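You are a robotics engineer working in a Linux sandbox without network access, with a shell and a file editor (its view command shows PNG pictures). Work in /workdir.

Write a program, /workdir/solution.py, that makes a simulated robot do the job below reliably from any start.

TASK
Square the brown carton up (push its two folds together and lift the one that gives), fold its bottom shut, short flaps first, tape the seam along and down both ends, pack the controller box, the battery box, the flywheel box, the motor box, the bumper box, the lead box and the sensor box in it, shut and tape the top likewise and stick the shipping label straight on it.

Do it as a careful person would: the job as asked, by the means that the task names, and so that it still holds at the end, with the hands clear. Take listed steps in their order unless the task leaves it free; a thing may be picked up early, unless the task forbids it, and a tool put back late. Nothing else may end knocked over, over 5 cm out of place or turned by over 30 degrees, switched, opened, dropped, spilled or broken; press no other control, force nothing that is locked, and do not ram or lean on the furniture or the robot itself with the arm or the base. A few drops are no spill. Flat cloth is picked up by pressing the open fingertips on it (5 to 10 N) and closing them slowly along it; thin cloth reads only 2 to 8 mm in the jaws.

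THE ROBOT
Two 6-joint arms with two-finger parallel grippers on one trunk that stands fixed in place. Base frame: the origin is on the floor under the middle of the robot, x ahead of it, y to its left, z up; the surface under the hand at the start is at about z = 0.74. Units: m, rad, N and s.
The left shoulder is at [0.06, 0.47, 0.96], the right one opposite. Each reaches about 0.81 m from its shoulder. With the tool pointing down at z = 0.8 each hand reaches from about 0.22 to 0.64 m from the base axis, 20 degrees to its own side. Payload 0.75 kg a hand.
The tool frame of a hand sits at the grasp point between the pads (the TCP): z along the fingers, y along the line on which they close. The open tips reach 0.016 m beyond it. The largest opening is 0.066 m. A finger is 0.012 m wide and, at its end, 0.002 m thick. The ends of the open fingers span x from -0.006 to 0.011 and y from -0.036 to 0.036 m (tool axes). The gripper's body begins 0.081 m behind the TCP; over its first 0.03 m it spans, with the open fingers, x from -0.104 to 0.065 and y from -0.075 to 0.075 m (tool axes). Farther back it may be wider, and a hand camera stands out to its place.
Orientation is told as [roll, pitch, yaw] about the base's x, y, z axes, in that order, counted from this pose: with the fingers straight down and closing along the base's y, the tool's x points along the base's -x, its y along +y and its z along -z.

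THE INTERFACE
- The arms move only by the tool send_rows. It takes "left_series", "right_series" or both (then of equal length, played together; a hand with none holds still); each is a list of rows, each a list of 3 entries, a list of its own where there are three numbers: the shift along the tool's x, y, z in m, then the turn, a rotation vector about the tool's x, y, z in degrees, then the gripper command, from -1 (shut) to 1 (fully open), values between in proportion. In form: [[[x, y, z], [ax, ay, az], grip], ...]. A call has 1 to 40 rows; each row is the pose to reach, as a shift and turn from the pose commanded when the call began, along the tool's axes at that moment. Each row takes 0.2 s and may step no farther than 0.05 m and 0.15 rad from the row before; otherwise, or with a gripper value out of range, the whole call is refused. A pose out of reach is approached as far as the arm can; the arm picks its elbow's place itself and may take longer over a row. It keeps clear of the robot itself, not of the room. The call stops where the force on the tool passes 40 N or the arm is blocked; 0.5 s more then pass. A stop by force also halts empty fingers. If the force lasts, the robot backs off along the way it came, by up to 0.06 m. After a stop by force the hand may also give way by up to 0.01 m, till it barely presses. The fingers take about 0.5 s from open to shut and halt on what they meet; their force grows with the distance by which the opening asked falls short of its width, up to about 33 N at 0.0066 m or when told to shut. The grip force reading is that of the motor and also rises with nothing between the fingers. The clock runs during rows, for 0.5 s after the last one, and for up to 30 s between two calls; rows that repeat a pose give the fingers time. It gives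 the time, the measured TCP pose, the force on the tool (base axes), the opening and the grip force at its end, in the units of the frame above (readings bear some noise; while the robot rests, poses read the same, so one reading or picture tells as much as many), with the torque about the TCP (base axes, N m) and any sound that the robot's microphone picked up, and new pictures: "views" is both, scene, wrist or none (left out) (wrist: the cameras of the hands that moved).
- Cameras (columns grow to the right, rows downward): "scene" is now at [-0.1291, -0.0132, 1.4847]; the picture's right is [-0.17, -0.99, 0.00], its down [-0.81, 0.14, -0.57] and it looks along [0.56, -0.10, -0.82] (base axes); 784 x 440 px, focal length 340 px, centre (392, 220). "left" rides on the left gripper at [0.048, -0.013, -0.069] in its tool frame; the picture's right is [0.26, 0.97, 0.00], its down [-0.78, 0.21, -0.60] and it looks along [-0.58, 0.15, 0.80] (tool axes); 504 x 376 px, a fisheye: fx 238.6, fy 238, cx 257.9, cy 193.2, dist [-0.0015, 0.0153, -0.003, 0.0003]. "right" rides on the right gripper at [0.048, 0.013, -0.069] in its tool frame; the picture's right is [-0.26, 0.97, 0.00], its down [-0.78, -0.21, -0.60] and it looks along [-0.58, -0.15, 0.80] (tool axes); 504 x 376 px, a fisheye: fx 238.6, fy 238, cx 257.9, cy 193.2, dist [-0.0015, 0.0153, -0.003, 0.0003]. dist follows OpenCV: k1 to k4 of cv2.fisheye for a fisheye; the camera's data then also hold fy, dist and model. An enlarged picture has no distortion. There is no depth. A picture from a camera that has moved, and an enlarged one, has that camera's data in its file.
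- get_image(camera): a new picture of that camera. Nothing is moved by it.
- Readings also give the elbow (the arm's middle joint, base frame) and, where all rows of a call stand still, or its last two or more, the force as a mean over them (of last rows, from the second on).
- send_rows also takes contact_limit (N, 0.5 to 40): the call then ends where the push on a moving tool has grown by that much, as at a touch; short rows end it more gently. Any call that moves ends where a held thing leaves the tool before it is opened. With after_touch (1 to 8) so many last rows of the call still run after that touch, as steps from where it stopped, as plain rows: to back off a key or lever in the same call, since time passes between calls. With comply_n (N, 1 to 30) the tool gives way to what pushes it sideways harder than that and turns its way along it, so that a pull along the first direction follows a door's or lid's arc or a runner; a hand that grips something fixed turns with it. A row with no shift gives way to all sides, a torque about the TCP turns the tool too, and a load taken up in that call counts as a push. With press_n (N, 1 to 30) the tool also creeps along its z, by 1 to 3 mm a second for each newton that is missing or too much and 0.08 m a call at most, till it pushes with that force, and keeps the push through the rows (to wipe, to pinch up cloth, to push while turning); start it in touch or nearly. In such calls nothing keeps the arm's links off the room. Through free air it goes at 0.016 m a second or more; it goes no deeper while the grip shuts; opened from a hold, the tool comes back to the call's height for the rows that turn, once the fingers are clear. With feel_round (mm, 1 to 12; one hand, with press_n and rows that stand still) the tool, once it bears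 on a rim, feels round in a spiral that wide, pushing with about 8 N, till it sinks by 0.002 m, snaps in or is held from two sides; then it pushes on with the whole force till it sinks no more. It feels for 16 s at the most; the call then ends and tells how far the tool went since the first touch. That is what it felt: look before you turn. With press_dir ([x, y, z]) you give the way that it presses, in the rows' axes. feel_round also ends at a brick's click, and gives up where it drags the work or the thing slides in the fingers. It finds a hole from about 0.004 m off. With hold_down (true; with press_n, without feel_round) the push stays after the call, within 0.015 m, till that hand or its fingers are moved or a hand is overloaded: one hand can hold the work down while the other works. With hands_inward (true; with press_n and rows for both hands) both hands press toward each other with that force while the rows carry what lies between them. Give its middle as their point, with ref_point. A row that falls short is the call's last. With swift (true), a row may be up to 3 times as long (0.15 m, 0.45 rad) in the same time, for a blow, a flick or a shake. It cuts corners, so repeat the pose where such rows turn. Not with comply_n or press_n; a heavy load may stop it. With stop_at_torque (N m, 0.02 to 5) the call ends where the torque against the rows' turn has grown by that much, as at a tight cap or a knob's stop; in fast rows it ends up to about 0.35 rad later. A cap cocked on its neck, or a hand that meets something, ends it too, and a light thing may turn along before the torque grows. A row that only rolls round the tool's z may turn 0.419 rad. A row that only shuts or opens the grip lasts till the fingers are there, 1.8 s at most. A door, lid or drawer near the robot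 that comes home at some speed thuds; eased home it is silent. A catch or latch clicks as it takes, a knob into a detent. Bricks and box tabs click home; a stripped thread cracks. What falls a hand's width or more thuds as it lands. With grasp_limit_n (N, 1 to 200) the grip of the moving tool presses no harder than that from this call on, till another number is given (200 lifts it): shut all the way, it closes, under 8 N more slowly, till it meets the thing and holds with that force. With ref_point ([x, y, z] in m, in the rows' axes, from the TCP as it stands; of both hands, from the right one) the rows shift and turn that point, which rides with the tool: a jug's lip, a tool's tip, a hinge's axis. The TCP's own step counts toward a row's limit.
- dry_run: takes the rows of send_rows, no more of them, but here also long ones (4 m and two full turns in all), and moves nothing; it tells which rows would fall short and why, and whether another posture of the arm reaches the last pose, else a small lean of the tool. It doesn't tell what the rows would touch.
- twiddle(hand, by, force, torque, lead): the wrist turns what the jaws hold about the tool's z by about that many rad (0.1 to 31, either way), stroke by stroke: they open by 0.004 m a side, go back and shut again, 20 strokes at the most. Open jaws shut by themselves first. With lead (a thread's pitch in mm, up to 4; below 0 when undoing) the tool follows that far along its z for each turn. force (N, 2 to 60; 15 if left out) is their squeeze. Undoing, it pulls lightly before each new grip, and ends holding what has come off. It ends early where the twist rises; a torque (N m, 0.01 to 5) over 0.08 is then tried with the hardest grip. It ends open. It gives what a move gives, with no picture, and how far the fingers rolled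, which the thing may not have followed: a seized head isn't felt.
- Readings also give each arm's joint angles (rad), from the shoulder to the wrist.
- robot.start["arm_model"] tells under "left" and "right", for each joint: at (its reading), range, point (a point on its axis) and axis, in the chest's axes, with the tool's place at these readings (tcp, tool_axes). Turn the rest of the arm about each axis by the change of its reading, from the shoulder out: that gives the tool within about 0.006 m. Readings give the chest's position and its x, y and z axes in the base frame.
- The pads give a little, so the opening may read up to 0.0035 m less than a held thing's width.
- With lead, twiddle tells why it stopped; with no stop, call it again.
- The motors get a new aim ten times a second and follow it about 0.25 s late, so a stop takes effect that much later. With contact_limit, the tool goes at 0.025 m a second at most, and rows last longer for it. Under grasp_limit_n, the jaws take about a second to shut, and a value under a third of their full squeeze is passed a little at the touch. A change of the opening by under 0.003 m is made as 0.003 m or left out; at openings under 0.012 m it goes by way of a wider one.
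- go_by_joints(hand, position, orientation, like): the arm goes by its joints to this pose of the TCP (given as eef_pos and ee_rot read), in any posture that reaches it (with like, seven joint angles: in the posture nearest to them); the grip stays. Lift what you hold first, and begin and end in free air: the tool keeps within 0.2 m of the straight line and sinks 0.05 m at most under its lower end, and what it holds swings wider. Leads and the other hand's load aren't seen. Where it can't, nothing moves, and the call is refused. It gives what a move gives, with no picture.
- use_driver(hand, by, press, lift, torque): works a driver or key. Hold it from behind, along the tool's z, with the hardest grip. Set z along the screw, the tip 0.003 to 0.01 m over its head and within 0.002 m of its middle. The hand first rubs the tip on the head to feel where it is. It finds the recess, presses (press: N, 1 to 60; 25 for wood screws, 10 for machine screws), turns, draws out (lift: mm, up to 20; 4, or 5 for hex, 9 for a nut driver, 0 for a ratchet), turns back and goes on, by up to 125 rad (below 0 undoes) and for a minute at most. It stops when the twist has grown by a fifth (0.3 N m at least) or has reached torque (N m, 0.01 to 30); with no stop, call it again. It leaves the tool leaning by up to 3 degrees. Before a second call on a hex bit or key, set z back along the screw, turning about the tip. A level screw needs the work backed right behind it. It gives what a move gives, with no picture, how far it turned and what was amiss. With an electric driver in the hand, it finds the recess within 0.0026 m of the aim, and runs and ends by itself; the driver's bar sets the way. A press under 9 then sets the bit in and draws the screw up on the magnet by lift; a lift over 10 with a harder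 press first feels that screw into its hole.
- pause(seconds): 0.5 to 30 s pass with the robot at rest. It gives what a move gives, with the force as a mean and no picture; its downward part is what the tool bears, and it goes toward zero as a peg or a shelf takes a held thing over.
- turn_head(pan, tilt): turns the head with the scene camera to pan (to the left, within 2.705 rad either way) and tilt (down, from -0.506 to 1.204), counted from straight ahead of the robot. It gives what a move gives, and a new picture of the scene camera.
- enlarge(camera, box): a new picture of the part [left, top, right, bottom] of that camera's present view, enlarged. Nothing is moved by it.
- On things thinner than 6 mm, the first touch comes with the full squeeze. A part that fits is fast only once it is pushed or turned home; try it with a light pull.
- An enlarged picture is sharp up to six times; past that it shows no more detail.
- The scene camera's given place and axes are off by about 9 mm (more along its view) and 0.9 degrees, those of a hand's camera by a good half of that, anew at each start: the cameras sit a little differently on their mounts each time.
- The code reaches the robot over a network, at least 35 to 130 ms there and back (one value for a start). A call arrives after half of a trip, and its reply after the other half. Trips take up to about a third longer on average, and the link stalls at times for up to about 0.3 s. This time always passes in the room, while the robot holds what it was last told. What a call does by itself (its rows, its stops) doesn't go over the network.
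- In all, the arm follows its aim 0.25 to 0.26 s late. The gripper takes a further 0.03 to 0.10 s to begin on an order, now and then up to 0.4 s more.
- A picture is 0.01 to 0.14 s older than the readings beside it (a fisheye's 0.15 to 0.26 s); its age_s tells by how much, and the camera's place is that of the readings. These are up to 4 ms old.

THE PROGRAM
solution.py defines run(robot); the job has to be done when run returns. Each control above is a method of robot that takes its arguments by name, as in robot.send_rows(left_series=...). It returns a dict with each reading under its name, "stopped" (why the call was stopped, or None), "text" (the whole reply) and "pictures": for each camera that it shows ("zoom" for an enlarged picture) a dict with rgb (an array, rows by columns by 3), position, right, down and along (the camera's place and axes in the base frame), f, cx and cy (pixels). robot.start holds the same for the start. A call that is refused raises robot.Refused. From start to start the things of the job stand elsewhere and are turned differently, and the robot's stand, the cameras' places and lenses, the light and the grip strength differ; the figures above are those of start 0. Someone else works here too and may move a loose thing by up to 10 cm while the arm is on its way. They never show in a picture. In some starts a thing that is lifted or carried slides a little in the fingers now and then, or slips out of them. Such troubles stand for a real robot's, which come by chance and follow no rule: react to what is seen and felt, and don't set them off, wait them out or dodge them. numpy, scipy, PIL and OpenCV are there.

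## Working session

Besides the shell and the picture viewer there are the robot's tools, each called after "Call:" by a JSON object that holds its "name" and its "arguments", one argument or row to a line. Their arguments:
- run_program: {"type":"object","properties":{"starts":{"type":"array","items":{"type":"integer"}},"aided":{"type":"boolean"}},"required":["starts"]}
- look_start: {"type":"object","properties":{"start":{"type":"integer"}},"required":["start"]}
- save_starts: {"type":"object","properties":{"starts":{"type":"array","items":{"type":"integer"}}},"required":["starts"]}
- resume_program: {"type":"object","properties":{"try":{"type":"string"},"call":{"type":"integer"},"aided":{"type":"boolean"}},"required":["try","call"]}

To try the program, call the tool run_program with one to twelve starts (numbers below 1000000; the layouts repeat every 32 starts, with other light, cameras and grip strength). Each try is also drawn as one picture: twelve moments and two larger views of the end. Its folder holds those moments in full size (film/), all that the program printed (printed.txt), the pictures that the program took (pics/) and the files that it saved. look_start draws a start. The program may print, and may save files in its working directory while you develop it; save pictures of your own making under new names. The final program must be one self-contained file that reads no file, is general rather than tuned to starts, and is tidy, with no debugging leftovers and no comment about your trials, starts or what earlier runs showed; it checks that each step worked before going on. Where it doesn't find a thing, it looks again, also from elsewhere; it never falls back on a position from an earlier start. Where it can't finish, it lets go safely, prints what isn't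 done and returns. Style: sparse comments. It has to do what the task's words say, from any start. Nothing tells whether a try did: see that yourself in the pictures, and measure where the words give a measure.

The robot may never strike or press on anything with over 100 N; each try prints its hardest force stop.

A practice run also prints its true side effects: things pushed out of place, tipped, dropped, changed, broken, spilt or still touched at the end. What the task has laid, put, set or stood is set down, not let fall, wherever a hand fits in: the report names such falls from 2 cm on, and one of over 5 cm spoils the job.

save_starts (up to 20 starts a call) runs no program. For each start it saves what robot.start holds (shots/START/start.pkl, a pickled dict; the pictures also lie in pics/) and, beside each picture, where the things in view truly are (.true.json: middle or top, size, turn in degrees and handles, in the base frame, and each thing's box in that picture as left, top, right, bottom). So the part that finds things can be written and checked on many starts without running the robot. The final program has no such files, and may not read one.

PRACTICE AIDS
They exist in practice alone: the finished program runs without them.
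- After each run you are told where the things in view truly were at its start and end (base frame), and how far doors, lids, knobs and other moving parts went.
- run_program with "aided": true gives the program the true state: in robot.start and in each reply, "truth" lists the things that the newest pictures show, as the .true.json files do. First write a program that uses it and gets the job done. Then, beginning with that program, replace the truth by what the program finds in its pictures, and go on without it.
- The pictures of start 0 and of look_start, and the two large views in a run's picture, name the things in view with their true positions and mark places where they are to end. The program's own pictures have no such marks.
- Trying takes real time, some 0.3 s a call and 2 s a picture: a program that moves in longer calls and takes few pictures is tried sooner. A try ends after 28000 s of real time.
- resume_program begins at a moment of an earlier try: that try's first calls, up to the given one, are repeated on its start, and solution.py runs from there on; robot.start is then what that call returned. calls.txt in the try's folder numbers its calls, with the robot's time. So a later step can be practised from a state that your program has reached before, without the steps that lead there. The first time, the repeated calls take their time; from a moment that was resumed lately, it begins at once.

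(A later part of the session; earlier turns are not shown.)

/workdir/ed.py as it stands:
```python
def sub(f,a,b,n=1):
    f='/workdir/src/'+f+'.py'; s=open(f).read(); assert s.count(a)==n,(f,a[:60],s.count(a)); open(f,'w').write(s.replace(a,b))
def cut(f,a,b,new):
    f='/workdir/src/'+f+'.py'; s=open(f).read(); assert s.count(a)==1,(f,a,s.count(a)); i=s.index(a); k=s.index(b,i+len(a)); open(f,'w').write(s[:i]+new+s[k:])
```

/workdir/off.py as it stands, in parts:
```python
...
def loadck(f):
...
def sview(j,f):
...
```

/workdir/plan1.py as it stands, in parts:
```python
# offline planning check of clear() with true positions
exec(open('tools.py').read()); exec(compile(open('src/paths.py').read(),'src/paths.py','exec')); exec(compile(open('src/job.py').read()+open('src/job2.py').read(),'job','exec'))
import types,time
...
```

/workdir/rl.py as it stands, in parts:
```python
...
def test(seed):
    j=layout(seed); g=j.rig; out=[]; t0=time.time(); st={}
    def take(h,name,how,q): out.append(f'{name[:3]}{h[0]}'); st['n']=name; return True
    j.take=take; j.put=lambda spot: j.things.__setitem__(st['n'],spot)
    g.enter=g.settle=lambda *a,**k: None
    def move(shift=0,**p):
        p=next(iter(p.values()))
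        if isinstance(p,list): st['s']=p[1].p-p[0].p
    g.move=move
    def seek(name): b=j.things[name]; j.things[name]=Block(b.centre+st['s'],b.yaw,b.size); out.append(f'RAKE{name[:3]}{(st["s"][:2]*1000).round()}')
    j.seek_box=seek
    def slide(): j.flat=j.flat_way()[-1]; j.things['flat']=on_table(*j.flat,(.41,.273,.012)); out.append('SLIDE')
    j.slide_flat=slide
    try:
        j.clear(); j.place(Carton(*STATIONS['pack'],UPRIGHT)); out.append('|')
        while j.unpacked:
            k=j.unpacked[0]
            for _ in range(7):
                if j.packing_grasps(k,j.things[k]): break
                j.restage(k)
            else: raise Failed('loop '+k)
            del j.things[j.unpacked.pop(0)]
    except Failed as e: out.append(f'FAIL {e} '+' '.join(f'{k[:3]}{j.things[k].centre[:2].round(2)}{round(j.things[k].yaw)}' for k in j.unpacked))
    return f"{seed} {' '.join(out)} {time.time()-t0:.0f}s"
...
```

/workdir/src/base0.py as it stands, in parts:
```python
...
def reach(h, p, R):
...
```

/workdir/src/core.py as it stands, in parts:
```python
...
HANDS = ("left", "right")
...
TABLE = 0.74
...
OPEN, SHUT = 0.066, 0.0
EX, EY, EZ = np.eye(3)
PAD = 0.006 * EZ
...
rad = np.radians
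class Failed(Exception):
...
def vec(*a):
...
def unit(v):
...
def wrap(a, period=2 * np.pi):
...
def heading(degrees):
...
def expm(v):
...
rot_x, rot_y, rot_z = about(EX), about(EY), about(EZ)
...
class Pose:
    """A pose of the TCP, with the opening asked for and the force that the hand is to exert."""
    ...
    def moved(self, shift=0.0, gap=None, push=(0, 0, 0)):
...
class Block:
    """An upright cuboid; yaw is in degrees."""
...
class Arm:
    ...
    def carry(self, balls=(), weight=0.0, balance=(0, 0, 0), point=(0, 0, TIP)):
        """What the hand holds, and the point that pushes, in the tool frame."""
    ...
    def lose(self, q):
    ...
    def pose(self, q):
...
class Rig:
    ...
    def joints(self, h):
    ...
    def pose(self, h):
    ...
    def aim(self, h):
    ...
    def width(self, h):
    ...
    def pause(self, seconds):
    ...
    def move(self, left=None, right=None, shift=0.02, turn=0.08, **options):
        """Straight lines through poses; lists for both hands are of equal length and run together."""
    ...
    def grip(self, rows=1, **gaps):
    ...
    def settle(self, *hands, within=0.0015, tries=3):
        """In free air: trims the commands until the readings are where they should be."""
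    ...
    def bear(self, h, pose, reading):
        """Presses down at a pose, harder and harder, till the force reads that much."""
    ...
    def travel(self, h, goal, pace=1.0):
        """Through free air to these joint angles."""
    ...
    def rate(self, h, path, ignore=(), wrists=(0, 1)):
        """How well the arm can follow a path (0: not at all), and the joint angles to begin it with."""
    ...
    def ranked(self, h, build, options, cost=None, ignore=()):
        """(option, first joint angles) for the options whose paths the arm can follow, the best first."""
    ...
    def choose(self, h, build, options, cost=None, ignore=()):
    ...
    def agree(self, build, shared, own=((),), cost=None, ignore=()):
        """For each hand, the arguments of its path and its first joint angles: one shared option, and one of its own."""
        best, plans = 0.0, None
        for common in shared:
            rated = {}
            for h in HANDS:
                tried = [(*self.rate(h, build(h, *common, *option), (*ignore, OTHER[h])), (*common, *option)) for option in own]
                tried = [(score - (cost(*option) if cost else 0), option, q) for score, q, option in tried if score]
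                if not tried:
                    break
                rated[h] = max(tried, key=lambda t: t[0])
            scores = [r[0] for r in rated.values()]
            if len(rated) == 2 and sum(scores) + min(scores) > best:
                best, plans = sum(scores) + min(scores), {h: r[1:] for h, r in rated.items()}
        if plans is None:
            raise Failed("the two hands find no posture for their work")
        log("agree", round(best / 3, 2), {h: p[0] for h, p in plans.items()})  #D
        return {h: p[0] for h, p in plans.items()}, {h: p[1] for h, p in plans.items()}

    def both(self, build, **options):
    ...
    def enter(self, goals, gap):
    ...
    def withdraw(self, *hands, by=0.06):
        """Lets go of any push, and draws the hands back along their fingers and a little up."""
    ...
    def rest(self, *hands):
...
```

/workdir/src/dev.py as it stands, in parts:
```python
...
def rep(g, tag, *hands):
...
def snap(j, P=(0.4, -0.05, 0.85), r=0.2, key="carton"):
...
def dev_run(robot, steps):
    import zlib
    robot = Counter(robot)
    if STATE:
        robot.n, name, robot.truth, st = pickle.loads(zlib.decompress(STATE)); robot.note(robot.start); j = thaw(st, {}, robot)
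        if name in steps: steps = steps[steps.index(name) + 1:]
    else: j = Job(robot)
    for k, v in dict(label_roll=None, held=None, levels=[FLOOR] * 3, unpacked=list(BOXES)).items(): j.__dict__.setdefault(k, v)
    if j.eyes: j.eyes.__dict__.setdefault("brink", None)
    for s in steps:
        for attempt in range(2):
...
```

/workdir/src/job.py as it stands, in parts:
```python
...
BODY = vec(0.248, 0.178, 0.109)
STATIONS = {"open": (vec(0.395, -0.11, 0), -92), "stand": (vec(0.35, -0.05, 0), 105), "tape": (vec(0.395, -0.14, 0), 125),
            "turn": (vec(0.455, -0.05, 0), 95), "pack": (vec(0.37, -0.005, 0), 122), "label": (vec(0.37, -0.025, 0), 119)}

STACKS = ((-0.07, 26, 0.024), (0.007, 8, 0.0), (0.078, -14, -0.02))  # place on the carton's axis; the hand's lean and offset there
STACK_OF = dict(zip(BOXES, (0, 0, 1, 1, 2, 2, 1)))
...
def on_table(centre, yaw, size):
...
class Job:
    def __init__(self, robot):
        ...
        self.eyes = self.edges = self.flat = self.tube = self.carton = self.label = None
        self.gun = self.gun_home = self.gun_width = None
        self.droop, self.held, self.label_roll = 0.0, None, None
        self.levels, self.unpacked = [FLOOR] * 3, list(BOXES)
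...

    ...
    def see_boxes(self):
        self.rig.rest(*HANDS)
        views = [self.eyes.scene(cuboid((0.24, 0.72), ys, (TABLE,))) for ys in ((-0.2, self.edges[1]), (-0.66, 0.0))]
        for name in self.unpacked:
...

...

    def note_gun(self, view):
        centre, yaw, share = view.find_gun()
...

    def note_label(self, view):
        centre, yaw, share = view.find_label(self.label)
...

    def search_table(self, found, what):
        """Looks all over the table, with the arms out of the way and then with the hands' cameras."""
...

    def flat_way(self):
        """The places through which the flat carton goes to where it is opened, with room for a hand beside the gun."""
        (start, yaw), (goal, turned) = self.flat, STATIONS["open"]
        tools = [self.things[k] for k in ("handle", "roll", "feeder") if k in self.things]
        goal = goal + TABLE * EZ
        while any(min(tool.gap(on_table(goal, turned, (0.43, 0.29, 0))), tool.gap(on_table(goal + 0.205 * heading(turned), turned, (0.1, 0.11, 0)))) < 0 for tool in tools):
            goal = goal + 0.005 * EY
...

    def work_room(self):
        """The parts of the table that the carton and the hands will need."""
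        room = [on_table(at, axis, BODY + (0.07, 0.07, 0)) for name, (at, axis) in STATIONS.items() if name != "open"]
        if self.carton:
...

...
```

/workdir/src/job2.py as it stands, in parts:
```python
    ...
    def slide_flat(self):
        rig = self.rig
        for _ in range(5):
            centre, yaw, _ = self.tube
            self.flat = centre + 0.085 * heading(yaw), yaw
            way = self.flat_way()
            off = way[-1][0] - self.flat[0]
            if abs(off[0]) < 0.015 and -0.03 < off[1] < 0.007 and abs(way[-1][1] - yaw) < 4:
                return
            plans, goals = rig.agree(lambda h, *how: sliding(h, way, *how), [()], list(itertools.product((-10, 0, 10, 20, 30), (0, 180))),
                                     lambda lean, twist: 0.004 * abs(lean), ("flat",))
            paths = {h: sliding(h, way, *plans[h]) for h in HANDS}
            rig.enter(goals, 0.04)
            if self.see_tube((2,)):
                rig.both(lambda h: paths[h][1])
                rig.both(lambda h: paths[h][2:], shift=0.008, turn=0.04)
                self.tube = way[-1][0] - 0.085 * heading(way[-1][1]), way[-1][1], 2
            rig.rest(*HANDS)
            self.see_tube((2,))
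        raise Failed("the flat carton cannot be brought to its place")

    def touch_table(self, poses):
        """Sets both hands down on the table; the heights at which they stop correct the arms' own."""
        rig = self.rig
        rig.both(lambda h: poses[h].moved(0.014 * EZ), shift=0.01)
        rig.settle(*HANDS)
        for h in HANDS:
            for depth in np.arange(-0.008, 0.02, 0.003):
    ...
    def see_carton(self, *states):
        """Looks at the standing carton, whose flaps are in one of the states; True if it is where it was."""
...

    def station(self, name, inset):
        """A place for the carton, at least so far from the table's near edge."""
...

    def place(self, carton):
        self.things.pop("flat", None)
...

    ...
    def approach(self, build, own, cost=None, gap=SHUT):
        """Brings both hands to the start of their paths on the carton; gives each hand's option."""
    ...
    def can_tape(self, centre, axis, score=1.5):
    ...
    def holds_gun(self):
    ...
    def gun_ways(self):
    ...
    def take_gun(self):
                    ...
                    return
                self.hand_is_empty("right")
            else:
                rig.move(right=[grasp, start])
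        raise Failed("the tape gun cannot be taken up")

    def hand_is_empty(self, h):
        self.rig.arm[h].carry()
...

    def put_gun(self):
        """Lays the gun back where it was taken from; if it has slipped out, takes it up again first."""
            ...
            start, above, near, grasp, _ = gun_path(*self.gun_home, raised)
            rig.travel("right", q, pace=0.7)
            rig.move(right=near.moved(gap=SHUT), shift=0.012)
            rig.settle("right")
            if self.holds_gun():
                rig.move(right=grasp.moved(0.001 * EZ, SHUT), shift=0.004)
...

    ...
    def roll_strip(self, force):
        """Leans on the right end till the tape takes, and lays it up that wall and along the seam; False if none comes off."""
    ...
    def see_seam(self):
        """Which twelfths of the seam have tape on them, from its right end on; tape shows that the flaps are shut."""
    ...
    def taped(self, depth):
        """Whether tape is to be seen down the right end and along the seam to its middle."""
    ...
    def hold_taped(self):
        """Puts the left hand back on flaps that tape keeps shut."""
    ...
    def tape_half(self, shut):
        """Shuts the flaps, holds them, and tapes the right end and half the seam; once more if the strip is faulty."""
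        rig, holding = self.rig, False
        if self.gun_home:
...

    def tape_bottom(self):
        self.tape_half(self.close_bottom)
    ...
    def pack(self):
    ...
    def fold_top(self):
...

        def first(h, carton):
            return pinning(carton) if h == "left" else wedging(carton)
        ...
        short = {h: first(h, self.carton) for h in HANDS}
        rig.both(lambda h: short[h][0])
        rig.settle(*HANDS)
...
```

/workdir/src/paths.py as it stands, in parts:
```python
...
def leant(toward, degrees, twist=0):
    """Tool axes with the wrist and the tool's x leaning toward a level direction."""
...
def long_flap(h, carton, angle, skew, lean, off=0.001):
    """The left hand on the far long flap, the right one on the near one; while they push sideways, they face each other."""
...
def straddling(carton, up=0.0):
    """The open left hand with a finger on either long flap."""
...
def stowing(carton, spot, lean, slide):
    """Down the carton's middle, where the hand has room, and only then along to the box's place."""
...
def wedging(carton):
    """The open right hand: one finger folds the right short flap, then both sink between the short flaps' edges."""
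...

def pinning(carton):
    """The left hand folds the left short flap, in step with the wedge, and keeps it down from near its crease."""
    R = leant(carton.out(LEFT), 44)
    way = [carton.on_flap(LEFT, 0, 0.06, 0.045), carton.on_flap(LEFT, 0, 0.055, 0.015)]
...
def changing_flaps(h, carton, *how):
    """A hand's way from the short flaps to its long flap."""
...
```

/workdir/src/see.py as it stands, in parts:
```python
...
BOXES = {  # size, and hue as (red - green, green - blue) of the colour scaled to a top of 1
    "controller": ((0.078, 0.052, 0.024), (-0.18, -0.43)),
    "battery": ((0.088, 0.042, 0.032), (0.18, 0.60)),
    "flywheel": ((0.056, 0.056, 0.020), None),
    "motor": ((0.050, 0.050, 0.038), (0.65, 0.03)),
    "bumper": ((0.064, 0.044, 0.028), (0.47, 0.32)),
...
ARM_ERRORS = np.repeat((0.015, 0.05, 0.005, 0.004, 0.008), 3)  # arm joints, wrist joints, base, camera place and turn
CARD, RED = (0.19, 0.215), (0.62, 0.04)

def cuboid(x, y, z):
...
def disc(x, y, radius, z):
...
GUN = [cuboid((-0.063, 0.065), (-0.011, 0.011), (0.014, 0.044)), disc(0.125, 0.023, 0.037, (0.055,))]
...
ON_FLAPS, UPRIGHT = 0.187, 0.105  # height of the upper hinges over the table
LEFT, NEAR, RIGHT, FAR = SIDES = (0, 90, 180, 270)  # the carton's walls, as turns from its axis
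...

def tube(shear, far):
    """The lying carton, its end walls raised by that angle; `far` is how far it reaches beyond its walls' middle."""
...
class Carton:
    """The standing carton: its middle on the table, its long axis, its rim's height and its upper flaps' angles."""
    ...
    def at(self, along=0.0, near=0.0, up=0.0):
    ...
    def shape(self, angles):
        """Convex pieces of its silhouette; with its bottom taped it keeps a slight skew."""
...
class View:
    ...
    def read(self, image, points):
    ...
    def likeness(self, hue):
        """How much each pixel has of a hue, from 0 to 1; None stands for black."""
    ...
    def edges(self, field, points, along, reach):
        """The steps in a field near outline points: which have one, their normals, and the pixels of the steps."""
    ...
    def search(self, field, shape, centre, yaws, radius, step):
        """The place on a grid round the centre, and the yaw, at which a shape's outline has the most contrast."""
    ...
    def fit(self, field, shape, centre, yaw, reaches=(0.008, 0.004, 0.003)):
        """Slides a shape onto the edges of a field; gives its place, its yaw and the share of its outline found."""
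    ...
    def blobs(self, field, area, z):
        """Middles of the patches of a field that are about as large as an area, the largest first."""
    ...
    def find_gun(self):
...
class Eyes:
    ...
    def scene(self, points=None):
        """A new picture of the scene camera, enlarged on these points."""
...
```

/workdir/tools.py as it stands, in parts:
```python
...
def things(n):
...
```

```bash
cd /workdir; cat > /tmp/e.py <<'E'
from ed import *
sub('paths','def pinning(carton):','def pinning(carton, lean):')
sub('paths','R = leant(carton.out(LEFT), 44)','R = leant(carton.out(LEFT), lean)')
cut('job2','        def first(h, carton):','        rig.both(lambda h: short[h][0])','''        def first(h, carton, lean):
            return pinning(carton, lean) if h == "left" else wedging(carton)

        def path(h, carton, lean, *how):
            return (first(h, carton, lean) + changing_flaps(h, carton, *how) + [long_flap(h, carton, a, *how, off=-0.02) for a in range(0, 91, 15)]
                    + [straddling(carton, 0.01)] * (h == "left"))

        plans = self.approach(path, list(itertools.product((44, 38, 33), (15, 30, 45, 60), (41, 49))),
                              lambda lean, skew, _: 0.004 * skew - 0.008 * (lean - 44))
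        short, plans = {h: first(h, self.carton, plans[h][0]) for h in HANDS}, {h: plans[h][1:] for h in HANDS}
''')
sub('job','''STATIONS = {"open": (vec(0.395, -0.11, 0), -92), "stand": (vec(0.35, -0.05, 0), 105), "tape": (vec(0.395, -0.14, 0), 125),
            "turn": (vec(0.455, -0.05, 0), 95), "pack": (vec(0.37, -0.005, 0), 122), "label": (vec(0.37, -0.025, 0), 119)}

''','''STATIONS = {  # x, y and axis of the carton, and the least distance of its middle from the table's near edge
    "open": (0.395, -0.11, -92, 0.0), "stand": (0.35, -0.05, 105, 0.09), "tape": (0.395, -0.14, 125, 0.115),
    "turn": (0.455, -0.05, 95, 0.172), "pack": (0.37, -0.005, 122, 0.095), "label": (0.37, -0.025, 119, 0.11)}
''')
cut('job2','    def station(self, name, inset):','    def place(self','')
sub('job','''    def flat_way(self):''','''    def station(self, name):
        x, y, axis, inset = STATIONS[name]
        return vec(max(x, self.edges[0] + inset), y, TABLE), axis

    def flat_way(self):''')
sub('job','self.flat, STATIONS["open"]','self.flat, self.station("open")')
sub('job','''        goal = goal + TABLE * EZ
''','')
sub('job','[on_table(at, axis, BODY + (0.07, 0.07, 0)) for name, (at, axis) in STATIONS.items() if name != "open"]','[on_table(*self.station(name), BODY + (0.07, 0.07, 0)) for name in STATIONS if name != "open"]')
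import re
s=open('src/job2.py').read()
s=re.sub(r'self\.station\(("\w+"), [\d.]+\)',r'self.station(\1)',s); s=re.sub(r'STATIONS\[("\w+")\]',r'self.station(\1)',s); open('src/job2.py','w').write(s)
E
python3 /tmp/e.py; sed -i "s/Carton(\*STATIONS\['pack'\],UPRIGHT)/Carton(*j.station('pack'),UPRIGHT)/" rl.py; cat > /tmp/c.py <<'E'
exec(open('/workdir/off.py').read())
j=loadck('runs/109_start9/pack.ck'); g=j.rig; h='left'
for ax in (119,125,131):
  for x in (.37,.40,.43):
    out=[]
    for y in (-.16,-.13,-.10,-.07):
        c=Carton((x,y),ax,UPRIGHT); j.place(c)
        out.append('/'.join('%.1f'%max(g.rate(h,pinning(c,l)+changing_flaps(h,c,*how)+[long_flap(h,c,a,*how,off=-.02) for a in range(0,91,15)]+[straddling(c,.01)],('carton','right'))[0] for how in ((45,49),(60,49),(60,41))) for l in (44,38,33)))
    print(ax,x,' '.join(out))
for x,y,ax in ((.37,-.005,122),(.391,-.005,122),(.403,-.017,119),(.403,-.017,125),(.391,.01,122)):
    c=Carton((x,y),ax,UPRIGHT); j.place(c); g.arm['left'].carry([(*PAD,.045)],weight=.8)
    print(x,y,ax,[[round(g.rate('left',stowing(c,Block((*c.at(a)[:2],z),ax,(.07,.04,.026)),l+m,s),("carton","table","right",*BOXES))[0],2) for z in (.757,.79) for m in (-3,3)] for a,l,s in STACKS])
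E
python3 /tmp/c.py 2>&1| grep -v Warn | sed 's/np.float64//g;s/[()]//g'
```

```text
119 0.37 1.7/1.8/1.8 0.0/1.8/1.8 0.0/1.8/1.8 0.0/1.7/1.8
119 0.4 1.7/1.8/1.8 1.7/1.8/1.9 1.4/1.8/1.8 0.0/1.8/1.8
119 0.43 1.7/1.8/1.8 1.7/1.8/1.8 1.7/1.8/1.9 1.7/1.8/1.9
125 0.37 1.8/1.8/1.8 1.7/1.7/1.8 0.0/1.7/1.7 0.0/1.7/1.7
125 0.4 1.8/1.8/1.8 1.7/1.8/1.8 1.6/1.8/1.8 0.0/1.7/1.8
125 0.43 1.8/1.8/1.8 1.7/1.8/1.8 1.6/1.8/1.8 0.0/1.8/1.8
131 0.37 1.8/1.8/1.8 1.7/1.7/1.7 1.6/1.6/1.6 0.0/0.0/0.0
131 0.4 1.8/1.8/1.8 1.7/1.8/1.8 1.7/1.7/1.7 1.6/1.6/1.6
131 0.43 1.8/1.8/1.8 1.8/1.8/1.8 1.7/1.8/1.8 1.6/1.7/1.7
0.37 -0.005 122 [[1.88, 1.88, 1.88, 1.88], [1.87, 1.88, 1.88, 1.88], [1.8, 1.86, 1.83, 1.88]]
0.391 -0.005 122 [[1.85, 1.88, 1.88, 1.88], [1.85, 1.88, 1.88, 1.88], [1.75, 1.83, 1.79, 1.86]]
0.403 -0.017 119 [[1.81, 1.85, 1.85, 1.88], [1.8, 1.85, 1.83, 1.88], [0.0, 1.77, 1.63, 1.81]]
0.403 -0.017 125 [[1.81, 1.85, 1.85, 1.88], [1.8, 1.85, 1.83, 1.88], [0.0, 1.77, 1.63, 1.81]]
0.391 0.01 122 [[1.88, 1.88, 1.88, 1.88], [1.87, 1.88, 1.88, 1.88], [1.8, 1.86, 1.83, 1.88]]
```

```bash
cd /workdir; sed -i 's/"pack": (0.37, -0.005, 122/"pack": (0.37, 0.0, 122/' src/job.py; grep -n "#974" -B4 -A4 runs/109_start8/log.txt | cut -c1-170; sed -n '/    def find_gun/,/^$/p' src/see.py; sed -n '/^def gun_path/,/^def /p' src/paths.py | head -14; grep -n "^GUN" -A2 src/*.py | cut -c1-200 | head -12; cat > /tmp/c.py <<'E'
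import glob,cv2,numpy as np
F=sorted(glob.glob('runs/109_start8/pics/*.png'),key=lambda f:int(f.split('/')[-1].split('_')[0])); print([f.split('/')[-1] for f in F[-12:]])
z=[f for f in F if 'zoom' in f][-1]; r=[f for f in F if 'right' in f][-1]
a,b=cv2.imread(z),cv2.imread(r); cv2.imwrite('/tmp/o.png',np.hstack([cv2.resize(a,(int(a.shape[1]*376/a.shape[0]),376)),b]))
E
python3 /tmp/c.py
```

```text
380-   gun share 1.00 (array([3., 1.]), 1)
381-   gun share 1.00 (array([3., 1.]), 0)
382-gun #966 t=1870 r tip[ 0.47  -0.543  0.75 ] e[ 1. -1. -2.] r[0. 0. 0.] F[-3. -1.  1.] w21.6
383-slant 16
384:   #974 send_rows STOP stopped in row 30 (right hand): the held thing left the tool; the commanded pose is now the measured one
385-  #977 f0 tw-0 read[-168    1  -39] true[-286  -25   39] psi-159 yw2 F[3 2 2] w0.0
386-  roll_tape self.roll(*before[-1])
387-    ~~~~~~~~~^^^^^^^^^^^^^
388-  File "solution.py", line 2044, in roll
    def find_gun(self):
        field = self.likeness(RED)
        fits = [self.fit(field, GUN, *self.search(field, GUN, vec(*spot[:2], TABLE), range(-60, 61, 5), 0.03, 0.006))
                for spot in self.blobs(field, 0.005, TABLE + 0.03)[:5]]
        return max(fits, key=lambda f: f[2], default=(None, 0.0, 0.0))

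def gun_path(centre, yaw, raised):
    """Down to the lying gun and up again; with the nose raised over the table, the wrist stays bent."""
    axes = rot_z(rad(yaw))
    return [Pose(centre + (0.029 + up) * EZ + axes @ GUN_GRIP, axes @ rot_y(-rad(raised) * up / 0.12) @ GUN_TOOL, 0.056)
            for up in (0.12, 0.045, 0.02, 0, 0.12)]


def rolling(carton, along, up, tilt, inward=0.0, down=0.0, twist=0.0):
src/paths.py:91:GUN_TOOL = leant(-EX, 36)
src/paths.py:92:GUN_GRIP = vec(0.04, 0, -0.012) - 0.01 * GUN_TOOL[:, 2]
src/paths.py-93-ROLLER = vec(0.232, -0.031, 0)
src/paths.py:94:GUN_BALLS = np.array([(-0.045, 0, 0, 0.022), (0.19, -0.012, 0, 0.03), (0.222, -0.025, 0, 0.026)]
src/paths.py-95-                     + [(*p[:2], 0, 0.034) for p in disc(0.125, 0.023, 0.027, (0,))[::4]])
src/paths.py-96-
--
src/paths.py:102:GUN_LOAD = np.c_[in_hand(GUN_BALLS[:, :3]), GUN_BALLS[:, 3]], 4.5, in_hand(vec(0.11, 0.012, 0)), in_hand(ROLLER)
src/paths.py-103-
src/paths.py-104-
--
src/see.py:40:GUN = [cuboid((-0.063, 0.065), (-0.011, 0.011), (0.014, 0.044)), disc(0.125, 0.023, 0.037, (0.055,))]
['1095_left.png', '1099_left.png', '1102_right.png', '1105_right.png', '1110_zoom.png', '1113_zoom.png', '1114_zoom.png', '1115_zoom.png', '1117_left.png', '1120_left.png', '1123_right.png', '1126_right.png']
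```

View /tmp/o.png

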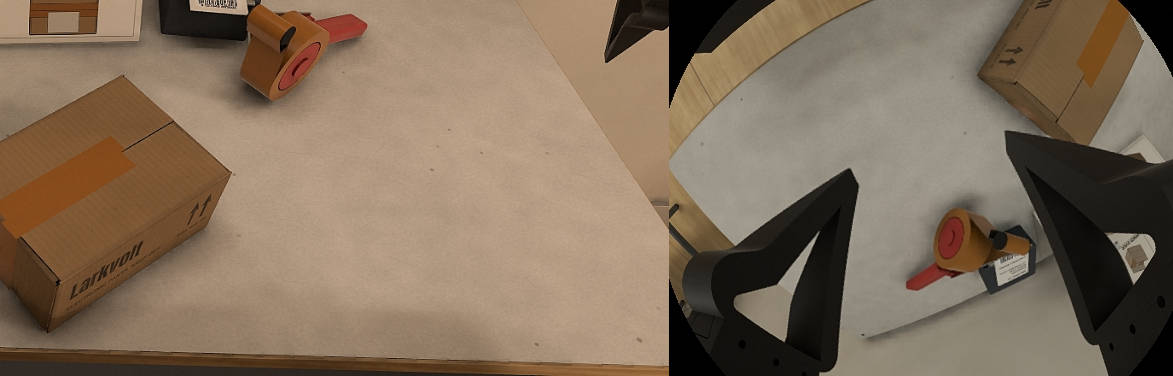

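```bash
cd /workdir; for R in runs/0[6-9]?_* runs/10?_*; do [ -f $R/log.txt ] || continue; g=$(grep -c "^gun #" $R/log.txt); b=$(grep -c "   grasp " $R/log.txt); gs=$(grep -B1 "held thing left" $R/log.txt | grep -c "^slant\|^gun #\|  #[0-9]* f"); s=$(grep -c "held thing left" $R/log.txt); echo "${R##*start} $g $b $gs $s"; done | awk '{G[$1]+=$2;B[$1]+=$3;GS[$1]+=$4;S[$1]+=$5} END{for(k in G) print "start",k,"gun takes",G[k],"gun slips",GS[k],"| box takes",B[k],"other slips",S[k]-GS[k]}' | sort -k2 -n; grep -h "#956" -B2 -A12 runs/109_start11/log.txt | cut -c1-110 | grep -v "^    \|File"; sed -n '/^def tape_stroke/,/^def /p;/^def rolling/,/^def /p' src/paths.py | grep -v "^$" | head -32
```

```text
start 0 gun takes 16 gun slips 0 | box takes 46 other slips 0
start 1 gun takes 11 gun slips 1 | box takes 39 other slips 1
start 2 gun takes 11 gun slips 0 | box takes 21 other slips 2
start 3 gun takes 30 gun slips 2 | box takes 34 other slips 3
start 4 gun takes 6 gun slips 0 | box takes 31 other slips 0
start 5 gun takes 5 gun slips 0 | box takes 20 other slips 0
start 6 gun takes 9 gun slips 0 | box takes 18 other slips 0
start 7 gun takes 2 gun slips 0 | box takes 6 other slips 1
start 8 gun takes 6 gun slips 1 | box takes 13 other slips 2
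start 9 gun takes 3 gun slips 0 | box takes 10 other slips 0
start 10 gun takes 4 gun slips 0 | box takes 13 other slips 0
start 11 gun takes 5 gun slips 1 | box takes 18 other slips 2
start 12 gun takes 0 gun slips 0 | box takes 0 other slips 0
   gun share 1.00 (array([11.,  3.]), 0)
gun #955 t=1853 r tip[ 0.399 -0.412  0.751] e[ 2. -1. -1.] r[-0. -0. -0.] F[-4. -2.  4.] w21.6
   #956 send_rows STOP stopped in row 7 (right hand): the held thing left the tool; the commanded pose is now 
   gun share 1.00 (array([11.,  4.]), 1)
   gun share 1.00 (array([11.,  4.]), 1)
gun #968 t=1871 r tip[ 0.389 -0.415  0.751] e[-0. -1. -2.] r[-0.  0. -0.] F[-3. -1.  5.] w21.6
slant 16
  #979 f0 tw-0 read[-166    4  -47] true[-162    2  -44] psi151 yw-2 F[ 3  2 -3] w21.6
  #982 f0 tw-0 read[-140    5  -49] true[-136    6  -46] psi152 yw-2 F[-6 -3 -7] w21.6
  #983 f2 tw-0 read[-140    4  -48] true[-136    7  -46] psi152 yw-2 F[-9 -1 -7] w21.6 rip
  #984 f4 tw-0 read[-138    2  -38] true[-136    3  -40] psi155 yw-2 F[-5  2 -4] w22.1
  #985 f4 tw-2 read[-138   -1  -18] true[-136    1  -23] psi161 yw-3 F[-5  2 -4] w22.1 rip
  #986 f5 tw-2 read[-137   -1   -9] true[-137    3  -13] psi162 yw-2 F[-11  -4  -8] w22.1 rip
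  #987 f5 tw-2 read[-137   -1   -1] true[-137    2   -8] psi161 yw-3 F[-12  -3  -9] w22.1
  #988 f5 tw-2 read[-123    4   12] true[-122   10   12] psi165 yw1 F[-2 -3 -7] w21.8
def rolling(carton, along, up, tilt, inward=0.0, down=0.0, twist=0.0):
    """The gun over the seam: its roller's place, its handle's angle from the axis, its push, and its twist in the jaws."""
    t, w = carton.out(LEFT), carton.out(NEAR)
    axes = frame(w, x=-t * np.cos(rad(tilt)) - EZ * np.sin(rad(tilt)))
    push = -np.sign(along) * inward * t - down * EZ
    return Pose(carton.at(along, 0, up) + 0.0014 * push + axes @ rot_z(-rad(twist)) @ (GUN_GRIP - ROLLER), axes @ GUN_TOOL, SHUT, push)
def tape_stroke(carton, slant):
def tape_stroke(carton, slant):
    """To the right wall, up it, over its edge, and along the seam past its middle. The gun pushes as nearly lengthwise as it can."""
    wall = [(-0.138, up, min(180 - slant, 123 + 480 * (carton.rim + up))) for up in (-0.045, -0.033, -0.021, -0.01, -0.001, 0.006)]
    return ([(-0.17, 0.0, 140), (-0.162, *wall[0][1:])], wall, [(-0.134, 0.02, 150), (-0.124, 0.028, 125), (-0.114, 0.028, 102)],
            [(-0.114, 0.016, 102), (-0.04, 0.016, 109), (0.035, 0.016, 116)], [(0.03, 0.05, 116), (-0.03, 0.16, 124)])
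def cornering(h, carton, centre, axis, corner, lean, flip):
```

```bash
cd /workdir; sed -n '/^def disc/,/^$/p;/^def placed/,/^$/p' src/see.py; sed -n '/    def blobs/,/^$/p' src/see.py; sed -n '/    def play/,/    def settle/p' src/core.py | head -78; cat > /tmp/c.py <<'E'
exec(open('/workdir/off.py').read())
j=loadck('runs/109_start8/turn_round2.ck'); v=sview(j,'runs/109_start8/pics/1115_zoom.png'); s=v.rgb.shape[0]/376
for p in ((262,60),(275,25),(290,45),(303,65),(340,28),(90,190),(120,120)): print(p,v.hue[int(p[1]*s),int(p[0]*s)].round(2),end=' ')
v=sview(j,'runs/109_start12/pics/087_zoom.png'); s=v.rgb.shape[1]/600
for p in ((465,50),(490,97),(505,45),(570,130)): print(p,v.hue[int(p[1]*s),int(p[0]*s)].round(2),end=' ')
E
python3 /tmp/c.py
```

```text
def disc(x, y, radius, z):
    return np.array([(x + radius * np.cos(a), y + radius * np.sin(a), k) for a in np.arange(24) * np.pi / 12 for k in z])

def placed(shape, centre, yaw):
    return [centre + piece @ rot_z(rad(yaw)).T for piece in shape]

    def blobs(self, field, area, z):
        """Middles of the patches of a field that are about as large as an area, the largest first."""
        size = 1 + 2 * int(0.005 * self.scale(vec(0.45, 0, TABLE)))
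        mask = cv2.morphologyEx((field > 0.6).astype(np.uint8), cv2.MORPH_CLOSE, np.ones((size, size), np.uint8))
        stats, middles = cv2.connectedComponentsWithStats(mask)[2:]
        found = [(n, self.point(middle + 0.5, z)) for n, middle in zip(stats[1:, 4], middles[1:]) if n > 15]
        found = [(n / self.scale(p) ** 2 / area, p) for n, p in found if 0.2 < p[0] < 0.85 and -0.8 < p[1] < 0.75]
        return [p for n, p in sorted(found, key=lambda f: -f[0]) if 0.12 < n < 8]

    def play(self, tracks, **options):
        """Sends each hand's list of (joint angles, opening, push) as rows; False if the robot stopped short."""
        rows, self.heard = {h: [] for h in tracks}, []
        before = {h: self.arm[h].sent for h in tracks}
        for step in zip(*tracks.values()):
            after = {h: self.arm[h].command(q, push) for h, (q, _, push) in zip(tracks, step)}
            n = max(self.rows_needed(h, before[h], after[h], 0.045, 0.135, 1) for h in tracks)
            for h, (_, gap, _) in zip(tracks, step):
                rows[h] += [(q, gap) for q in np.linspace(before[h], after[h], n + 1)[1:]]
            before = after
        for i in range(0, len(rows[next(iter(rows))]), 40):
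            series = {}
            for h in tracks:
                arm, part = self.arm[h], rows[h][i:i + 40]
                p0, R0 = fk(h, arm.sent)[:2]
                p, R = fk(h, np.array([q for q, _ in part]))[:2]
                series[h + "_series"] = [[a.tolist(), b.tolist(), float(np.clip(2 * gap / OPEN - 1, -1, 1))] for a, b, (_, gap)
                                         in zip((p - p0) @ R0, np.degrees(logm(R0.T @ R)), part)]
                arm.sent, arm.gap = part[-1]
            self.last = self.robot.send_rows(**series, **options)
            self.heard += re.findall(r"\w+", self.last["text"])
            astray = any(np.abs(self.joints(h) - self.arm[h].sent).max() > 0.7 for h in tracks)
            if self.last["stopped"] or astray or "out of reach" in self.last["text"]:
                for h in HANDS if self.last["stopped"] else tracks:
                    self.arm[h].lose(self.joints(h))
                return False
        return True

    @staticmethod
    def rows_needed(h, qa, qb, shift, turn, samples=12):
        p, R = fk(h, np.linspace(qa, qb, samples + 1))[:2]
        angles = np.arccos(np.clip((np.einsum("nij,nij->n", R[1:], R[:-1]) - 1) / 2, -1, 1))
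        return max(1, int(np.ceil(samples * max(norm(np.diff(p, axis=0)).max() / shift, angles.max() / turn))))

    def move(self, left=None, right=None, shift=0.02, turn=0.08, **options):
        """Straight lines through poses; lists for both hands are of equal length and run together."""
        paths = {h: w if isinstance(w, list) else [w] for h, w in zip(HANDS, (left, right)) if w is not None}
        dense = {h: [self.aim(h)] for h in paths}
        for leg in zip(*paths.values()):
            n = max(steps_between(dense[h][-1], to, shift, turn) for h, to in zip(paths, leg))
            for h, to in zip(paths, leg):
                dense[h] += between(dense[h][-1], to, n)
        tracks = {}
        for h, path in dense.items():
            Q = self.arm[h].track(path[1:], self.arm[h].want)
            if margin(Q).min() < -0.02:
                raise Failed(f"the {h} hand cannot reach {np.round(path[-1].p, 3)}")
            tracks[h] = [(q, a.gap, a.push) for q, a in zip(Q, path[1:])]
        return self.play(tracks, **options)

    def grip(self, rows=1, **gaps):
        return self.play({h: [(self.arm[h].want, gap, self.arm[h].push)] * rows for h, gap in gaps.items()})

    def settle(self, *hands, within=0.0015, tries=3):
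(262, 60) [0.31 0.29] (275, 25) [0.34 0.35] (290, 45) [0.24 0.19] (303, 65) [0.47 0.02] (340, 28) [0.51 0.03] (90, 190) [0.33 0.34] (120, 120) [0.19 0.21] (465, 50) [0.27 0.35] (490, 97) [0.24 0.24] (505, 45) [ 0.62 -0.  ] (570, 130) [ 0.53 -0.02] 
```

```bash
cd /workdir; cat > /tmp/e.py <<'E'
from ed import *
sub('see','CARD, RED = (0.19, 0.215), (0.62, 0.04)','CARD, RED, TAPE = (0.19, 0.215), (0.62, 0.04), (0.29, 0.31)')
sub('see','''def tube(shear, far):''','''def fallen_gun(roll):
    """The gun's handle and tape, rolled so far about the handle; on edge it rests on the tape and the handle's end."""
    R = rot_y(-rad({90: 8, 270: 21}.get(roll, 0))) @ expm(rad(roll) * EX)
    handle, tape = ((piece - 0.029 * EZ) @ R.T for piece in (GUN[0], disc(0.125, 0.023, 0.06, (0.004, 0.054))))
    return [piece + (0.003 - tape[:, 2].min()) * EZ for piece in (handle, tape)]


def tube(shear, far):''')
sub('see','''        return max(fits, key=lambda f: f[2], default=(None, 0.0, 0.0))
''','''        return max(fits, key=lambda f: f[2], default=(None, 0.0, 0.0))

    def find_fallen_gun(self):
        """The gun on any of its sides: (centre, yaw, share, roll)."""
        red, fits = self.likeness(RED), []
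        field = np.maximum(np.clip(1.25 * red, 0, 1), self.likeness(TAPE))
        for spot, roll in itertools.product(self.blobs(red, 0.005, TABLE + 0.03)[:4], (0, 90, 180, 270)):
            shape = fallen_gun(roll)
            centre, yaw = self.search(field, shape, vec(*spot[:2], TABLE), range(0, 360, 10), 0.04, 0.01)
            fits.append((*self.fit(field, shape, *self.search(field, shape, centre, yaw + np.arange(-9, 10, 3), 0.015, 0.005)), roll))
        log("   fallen", [(f[3], round(f[2], 2)) for f in fits if f[2] > 0.3])  #D
        return max(fits, key=lambda f: f[2], default=(None, 0.0, 0.0, 0))
''')
sub('paths','''def rolling(carton''','''def by_the_tail(centre, yaw, roll, lean, twist, angle=0):
    """The hand at the end of the gun's handle, which is raised by that angle about the nose."""
    R, c, s = leant(-heading(yaw), lean, twist), np.cos(rad(angle)), np.sin(rad(angle))
    return Pose(centre + (0.245 - 0.28 * c) * heading(yaw) + (0.28 * s + (0.022 if roll % 180 else 0.029) * c) * EZ - R @ PAD, R, 0.056)


def dangling(centre, yaw, roll, lean, twist, ahead):
    """Down to the gun's tail, and up till the gun hangs from it."""
    grasp = by_the_tail(centre, yaw, roll, lean, twist)
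    return [grasp.moved(0.13 * EZ), grasp.moved(0.04 * EZ), grasp, grasp.moved(0.38 * EZ + ahead * heading(yaw))]


def laying_gun(centre, yaw, roll, lean, twist):
    """The hanging gun's nose goes down first; if it then stands on edge, it is tipped toward its proper side."""
    path = [by_the_tail(centre, yaw, roll, lean, twist, angle) for angle in range(90, -1, -10)]
    side = {90: 1, 270: -1}.get(roll, 0)
    tipped = Pose(path[-1].p + 0.033 * side * heading(yaw + 90) + 0.02 * abs(side) * EZ, expm(-rad(50) * side * heading(yaw)) @ path[-1].R, 0.056)
    return [path[0].moved(0.09 * EZ), *path, tipped, tipped.moved(0.04 * EZ - 0.07 * tipped.R[:, 2])]


def rolling(carton''')
cut('job','    def note_gun(self, view):','    def note_label','''    def note_gun(self, view, fallen=False):
        centre, yaw, share, roll = view.find_fallen_gun() if fallen else (*view.find_gun(), 0)
        if share > 0.4:
            self.gun, self.gun_roll = (centre, wrap(yaw, 360)), roll
            beside, size = (0, (0.175, 0.06, 0.125)) if roll % 180 else (0.013 * np.cos(rad(roll)), (0.175, 0.115, 0.06))
            self.things["handle"] = on_table(centre, yaw, (0.13, 0.024, 0.046))
            self.things["roll"] = on_table(centre + rot_z(rad(yaw)) @ vec(0.155, beside, 0), yaw, size)
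        return share > 0.4

''')
sub('job','self.gun = self.gun_home = self.gun_width = None','self.gun = self.gun_home = self.gun_width = self.gun_roll = None')
sub('job','self.droop, self.held, self.label_roll = 0.0, None, None','self.droop, self.held, self.label_roll, self.holding = 0.0, None, None, False')
sub('dev','dict(label_roll=None,','dict(holding=False, gun_roll=0, label_roll=None,')
sub('job','''        self.rig.rest(*HANDS)
        for y in (0.3, -0.05, -0.4):''','''        self.unhand()
        self.rig.rest(*HANDS)
        for y in (0.3, -0.05, -0.4):''')
sub('job2','''        rig.rest(*HANDS)
        return False
''','''        rig.rest(*HANDS)
        return False

    def unhand(self):
        """Takes the left hand off the shut flaps."""
        if self.holding:
            self.holding = False
            self.rig.withdraw("left")
            self.rig.rest("left")
''')
sub('job2','''                self.hand_is_empty("right")
            else:
''','''                self.recover_gun()
            else:
''')
cut('job2','    def hand_is_empty(self, h):','    def put_gun','''    def recover_gun(self):
        """Finds the gun where it has fallen, and gets it on its proper side and within reach."""
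        rig = self.rig
        rig.arm["right"].carry()
        rig.grip(2, right=OPEN)
        for _ in range(5):
            rig.rest("right")
            if not self.note_gun(self.eyes.scene(cuboid((0.22, 0.8), (-0.72, -0.05), (TABLE,))), True):
                self.search_table(lambda view: self.note_gun(view, True), "tape gun")
            log("fallen gun", self.gun[0][:2].round(3), round(self.gun[1]), self.gun_roll, rig.robot.truth and [(np.round(t["centre"], 3), t["yaw"]) for t in rig.robot.truth if "gun" in t["name"]])  #D
            if self.gun_roll == 0 and abs(self.gun[1]) < 50 and self.gun_ways():
                return
            self.right_gun()
        raise Failed("the tape gun cannot be brought back")

    def right_gun(self):
        """Lifts the gun by its tail, so that it swings down in the loose jaws, and lays it at home the proper way round."""
        rig, roll, arm = self.rig, self.gun_roll, self.rig.arm["right"]
        lays = {twist: rig.ranked("right", lambda *how: laying_gun(*self.gun_home, roll, *how), [(k, twist + 180 * (roll == 180)) for k in (20, 32, 8)],
                                  lambda lean, _: -0.002 * lean, ("handle", "roll", "table", "leaflet")) for twist in (0, 180)}
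        how, q = rig.choose("right", lambda *how: dangling(*self.gun, roll, *how),
                            itertools.product(range(-40, 51, 10), [twist for twist in lays if lays[twist]], (0, 0.12, 0.24)),
                            lambda lean, twist, ahead: 0.003 * abs(lean - 15), ("handle", "table", "leaflet"))
        (_, above, grasp, lifted), (laid, start) = dangling(*self.gun, roll, *how), lays[how[1]][0]
        *way, down, away = laying_gun(*self.gun_home, roll, *laid)
        log("right_gun", how, laid)  #D
        rig.enter({"right": q}, grasp.gap)
        rig.move(right=above)
        rig.settle("right")
        if rig.move(right=grasp, shift=0.008):
            rig.move(right=[grasp.moved(gap=SHUT)] * 8, grasp_limit_n=11)
        rep(rig, "tail", "right")  #D
        try:
            if 0.017 < rig.width("right") < 0.036:
                arm.carry([(0, 0, z, 0.05) for z in np.arange(0.04, 0.26, 0.04)], 3.5)
                rig.move(right=lifted.moved(gap=SHUT), shift=0.01)
                snap(self, lifted.p - 0.2 * EZ, 0.3, None)  #D
                rig.travel("right", start, pace=0.4)
                rig.pause(2)
                snap(self, way[0].p - 0.2 * EZ, 0.3, None)  #D
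                rig.move(right=[pose.moved(gap=SHUT) for pose in (*way, down)], shift=0.008, turn=0.05)
                snap(self, down.p, 0.3, None)  #D
                above = away
        finally:
            arm.carry()
            rig.move(right=[rig.aim("right").moved(gap=OPEN)] * 4, grasp_limit_n=200)
        rig.move(right=above.moved(gap=OPEN), shift=0.008)

''')
sub('job2','''                self.hand_is_empty("right")
                self.take_gun()
''','''                self.recover_gun()
                self.take_gun()
''')
cut('job2','        rig, holding = self.rig, False','    def tape_bottom','''        rig = self.rig
        if self.gun_home:
            self.put_gun()
        for force, depth in ((6, 0.044), (8, 0.044), (6, 0.03), (9, 0.03), (7, 0.03), (7, 0.03)):
            if not self.holding:
                self.hold_taped() if self.see_seam().sum() > 2 else shut()
                self.holding = True
            if self.can_tape(self.carton.centre, self.carton.axis):
                self.take_gun()
                try:
                    untouched = self.holding and rig.bear("left", straddling(self.carton), 23) and not self.roll_strip(force)
                except Failed:
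                    log("  roll_tape", traceback.format_exc()[-60:])  #D
                    untouched = False
                    rig.move(right=rig.aim("right").moved(0.03 * EZ + 0.02 * unit(rig.aim("right").p - self.carton.at())), shift=0.01)
                self.put_gun()
                if untouched and self.see_carton():
                    continue
            self.unhand()
            if self.taped(depth):
                return
        raise Failed("the tape does not cover the seam and the end")

''')
sub('job2','''        rig.travel("right", q, pace=0.7)
        for self.droop, most''','''        rig.travel("right", q, pace=0.7)
        if not self.holds_gun():
            return False
        for self.droop, most''')
sub('job2','''        for h in HANDS:
            rig.arm[h].lose(rig.joints(h))
''','''        self.holding = False
        for h in HANDS:
            rig.arm[h].lose(rig.joints(h))
''')
E
python3 /tmp/e.py; grep -n "def wrap" -A3 src/core.py; grep -n "def steps_between" -A4 src/core.py; grep -n "def cmp_gun" -A4 src/dev.py | cut -c1-200; cat > /tmp/c.py <<'E'
exec(open('/workdir/off.py').read())
log=print
j=loadck('runs/109_start8/turn_round2.ck'); g=j.rig; home=j.gun; v=sview(j,'runs/109_start8/pics/1115_zoom.png'); t0=time.time(); print(j.note_gun(v,True),j.gun,j.gun_roll,time.time()-t0)
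for roll in (0,90,180,270): print(roll,[[round(g.rate('right',laying_gun(*home,roll,l,t),("handle", "roll", "table", "leaflet"))[0],1) for l in (8,20,32)] for t in (0,180)])
print([o for o,q in g.ranked("right", lambda *how: dangling(*j.gun, j.gun_roll, *how),itertools.product(range(-40, 51, 10),(0,180),(0,.12,.24)),None,("handle", "table", "leaflet"))])
E
python3 /tmp/c.py 2>&1 | sed 's/np.float64//g'
```

```text
48:def wrap(a, period=2 * np.pi):
49-    return (a + period / 2) % period - period / 2
50-
51-
193:def steps_between(a, b, shift, turn):
194-    angle = np.arccos(np.clip((np.trace(a.R.T @ b.R) - 1) / 2, -1, 1))
195-    return int(max(1, np.ceil(norm(a.p - b.p) / shift), np.ceil(angle / turn)))
196-
197-
69:def cmp_gun(g, centre, yaw, share):
70-    t = g.robot.truth.get("red tape gun")
71-    log("   gun", f"share {share:.2f}", t and (((centre - t["handles"][0]) * 1000).round()[:2], round(yaw - t["yaw"])))
72-def cmp_label(j, centre, yaw, share):
73-    t = j.rig.robot.truth.get("shipping label"); c = j.carton; e = ""
Traceback (most recent call last):
  File "/tmp/c.py", line 3, in <module>
    j=loadck('runs/109_start8/turn_round2.ck'); g=j.rig; home=j.gun; v=sview(j,'runs/109_start8/pics/1115_zoom.png'); t0=time.time(); print(j.note_gun(v,True),j.gun,j.gun_roll,time.time()-t0)
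                                                                                                                                            ~~~~~~~~~~^^^^^^^^
TypeError: Job.note_gun() takes 2 positional arguments but 3 were givenTraceback (most recent call last):
  File "/tmp/e.py", line 11, in <module>
    sub('see','''        return max(fits, key=lambda f: f[2], default=(None, 0.0, 0.0))
    ~~~^^^^^^^^^^^^^^^^^^^^^^^^^^^^^^^^^^^^^^^^^^^^^^^^^^^^^^^^^^^^^^^^^^^^^^^^^^^^^^^^
    ''','''        return max(fits, key=lambda f: f[2], default=(None, 0.0, 0.0))
    ^^^^^^^^^^^^^^^^^^^^^^^^^^^^^^^^^^^^^^^^^^^^^^^^^^^^^^^^^^^^^^^^^^^^^^^^^^^^^
    ...<10 lines>...
            return max(fits, key=lambda f: f[2], default=(None, 0.0, 0.0, 0))
            ^^^^^^^^^^^^^^^^^^^^^^^^^^^^^^^^^^^^^^^^^^^^^^^^^^^^^^^^^^^^^^^^^
    ''')
    ^^^^
  File "/workdir/ed.py", line 2, in sub
    f='/workdir/src/'+f+'.py'; s=open(f).read(); assert s.count(a)==n,(f,a[:60],s.count(a)); open(f,'w').write(s.replace(a,b))
                                                        ^^^^^^^^^^^^^
AssertionError: ('/workdir/src/see.py', '        return max(fits, key=lambda f: f[2], default=(None, ', 2)
```

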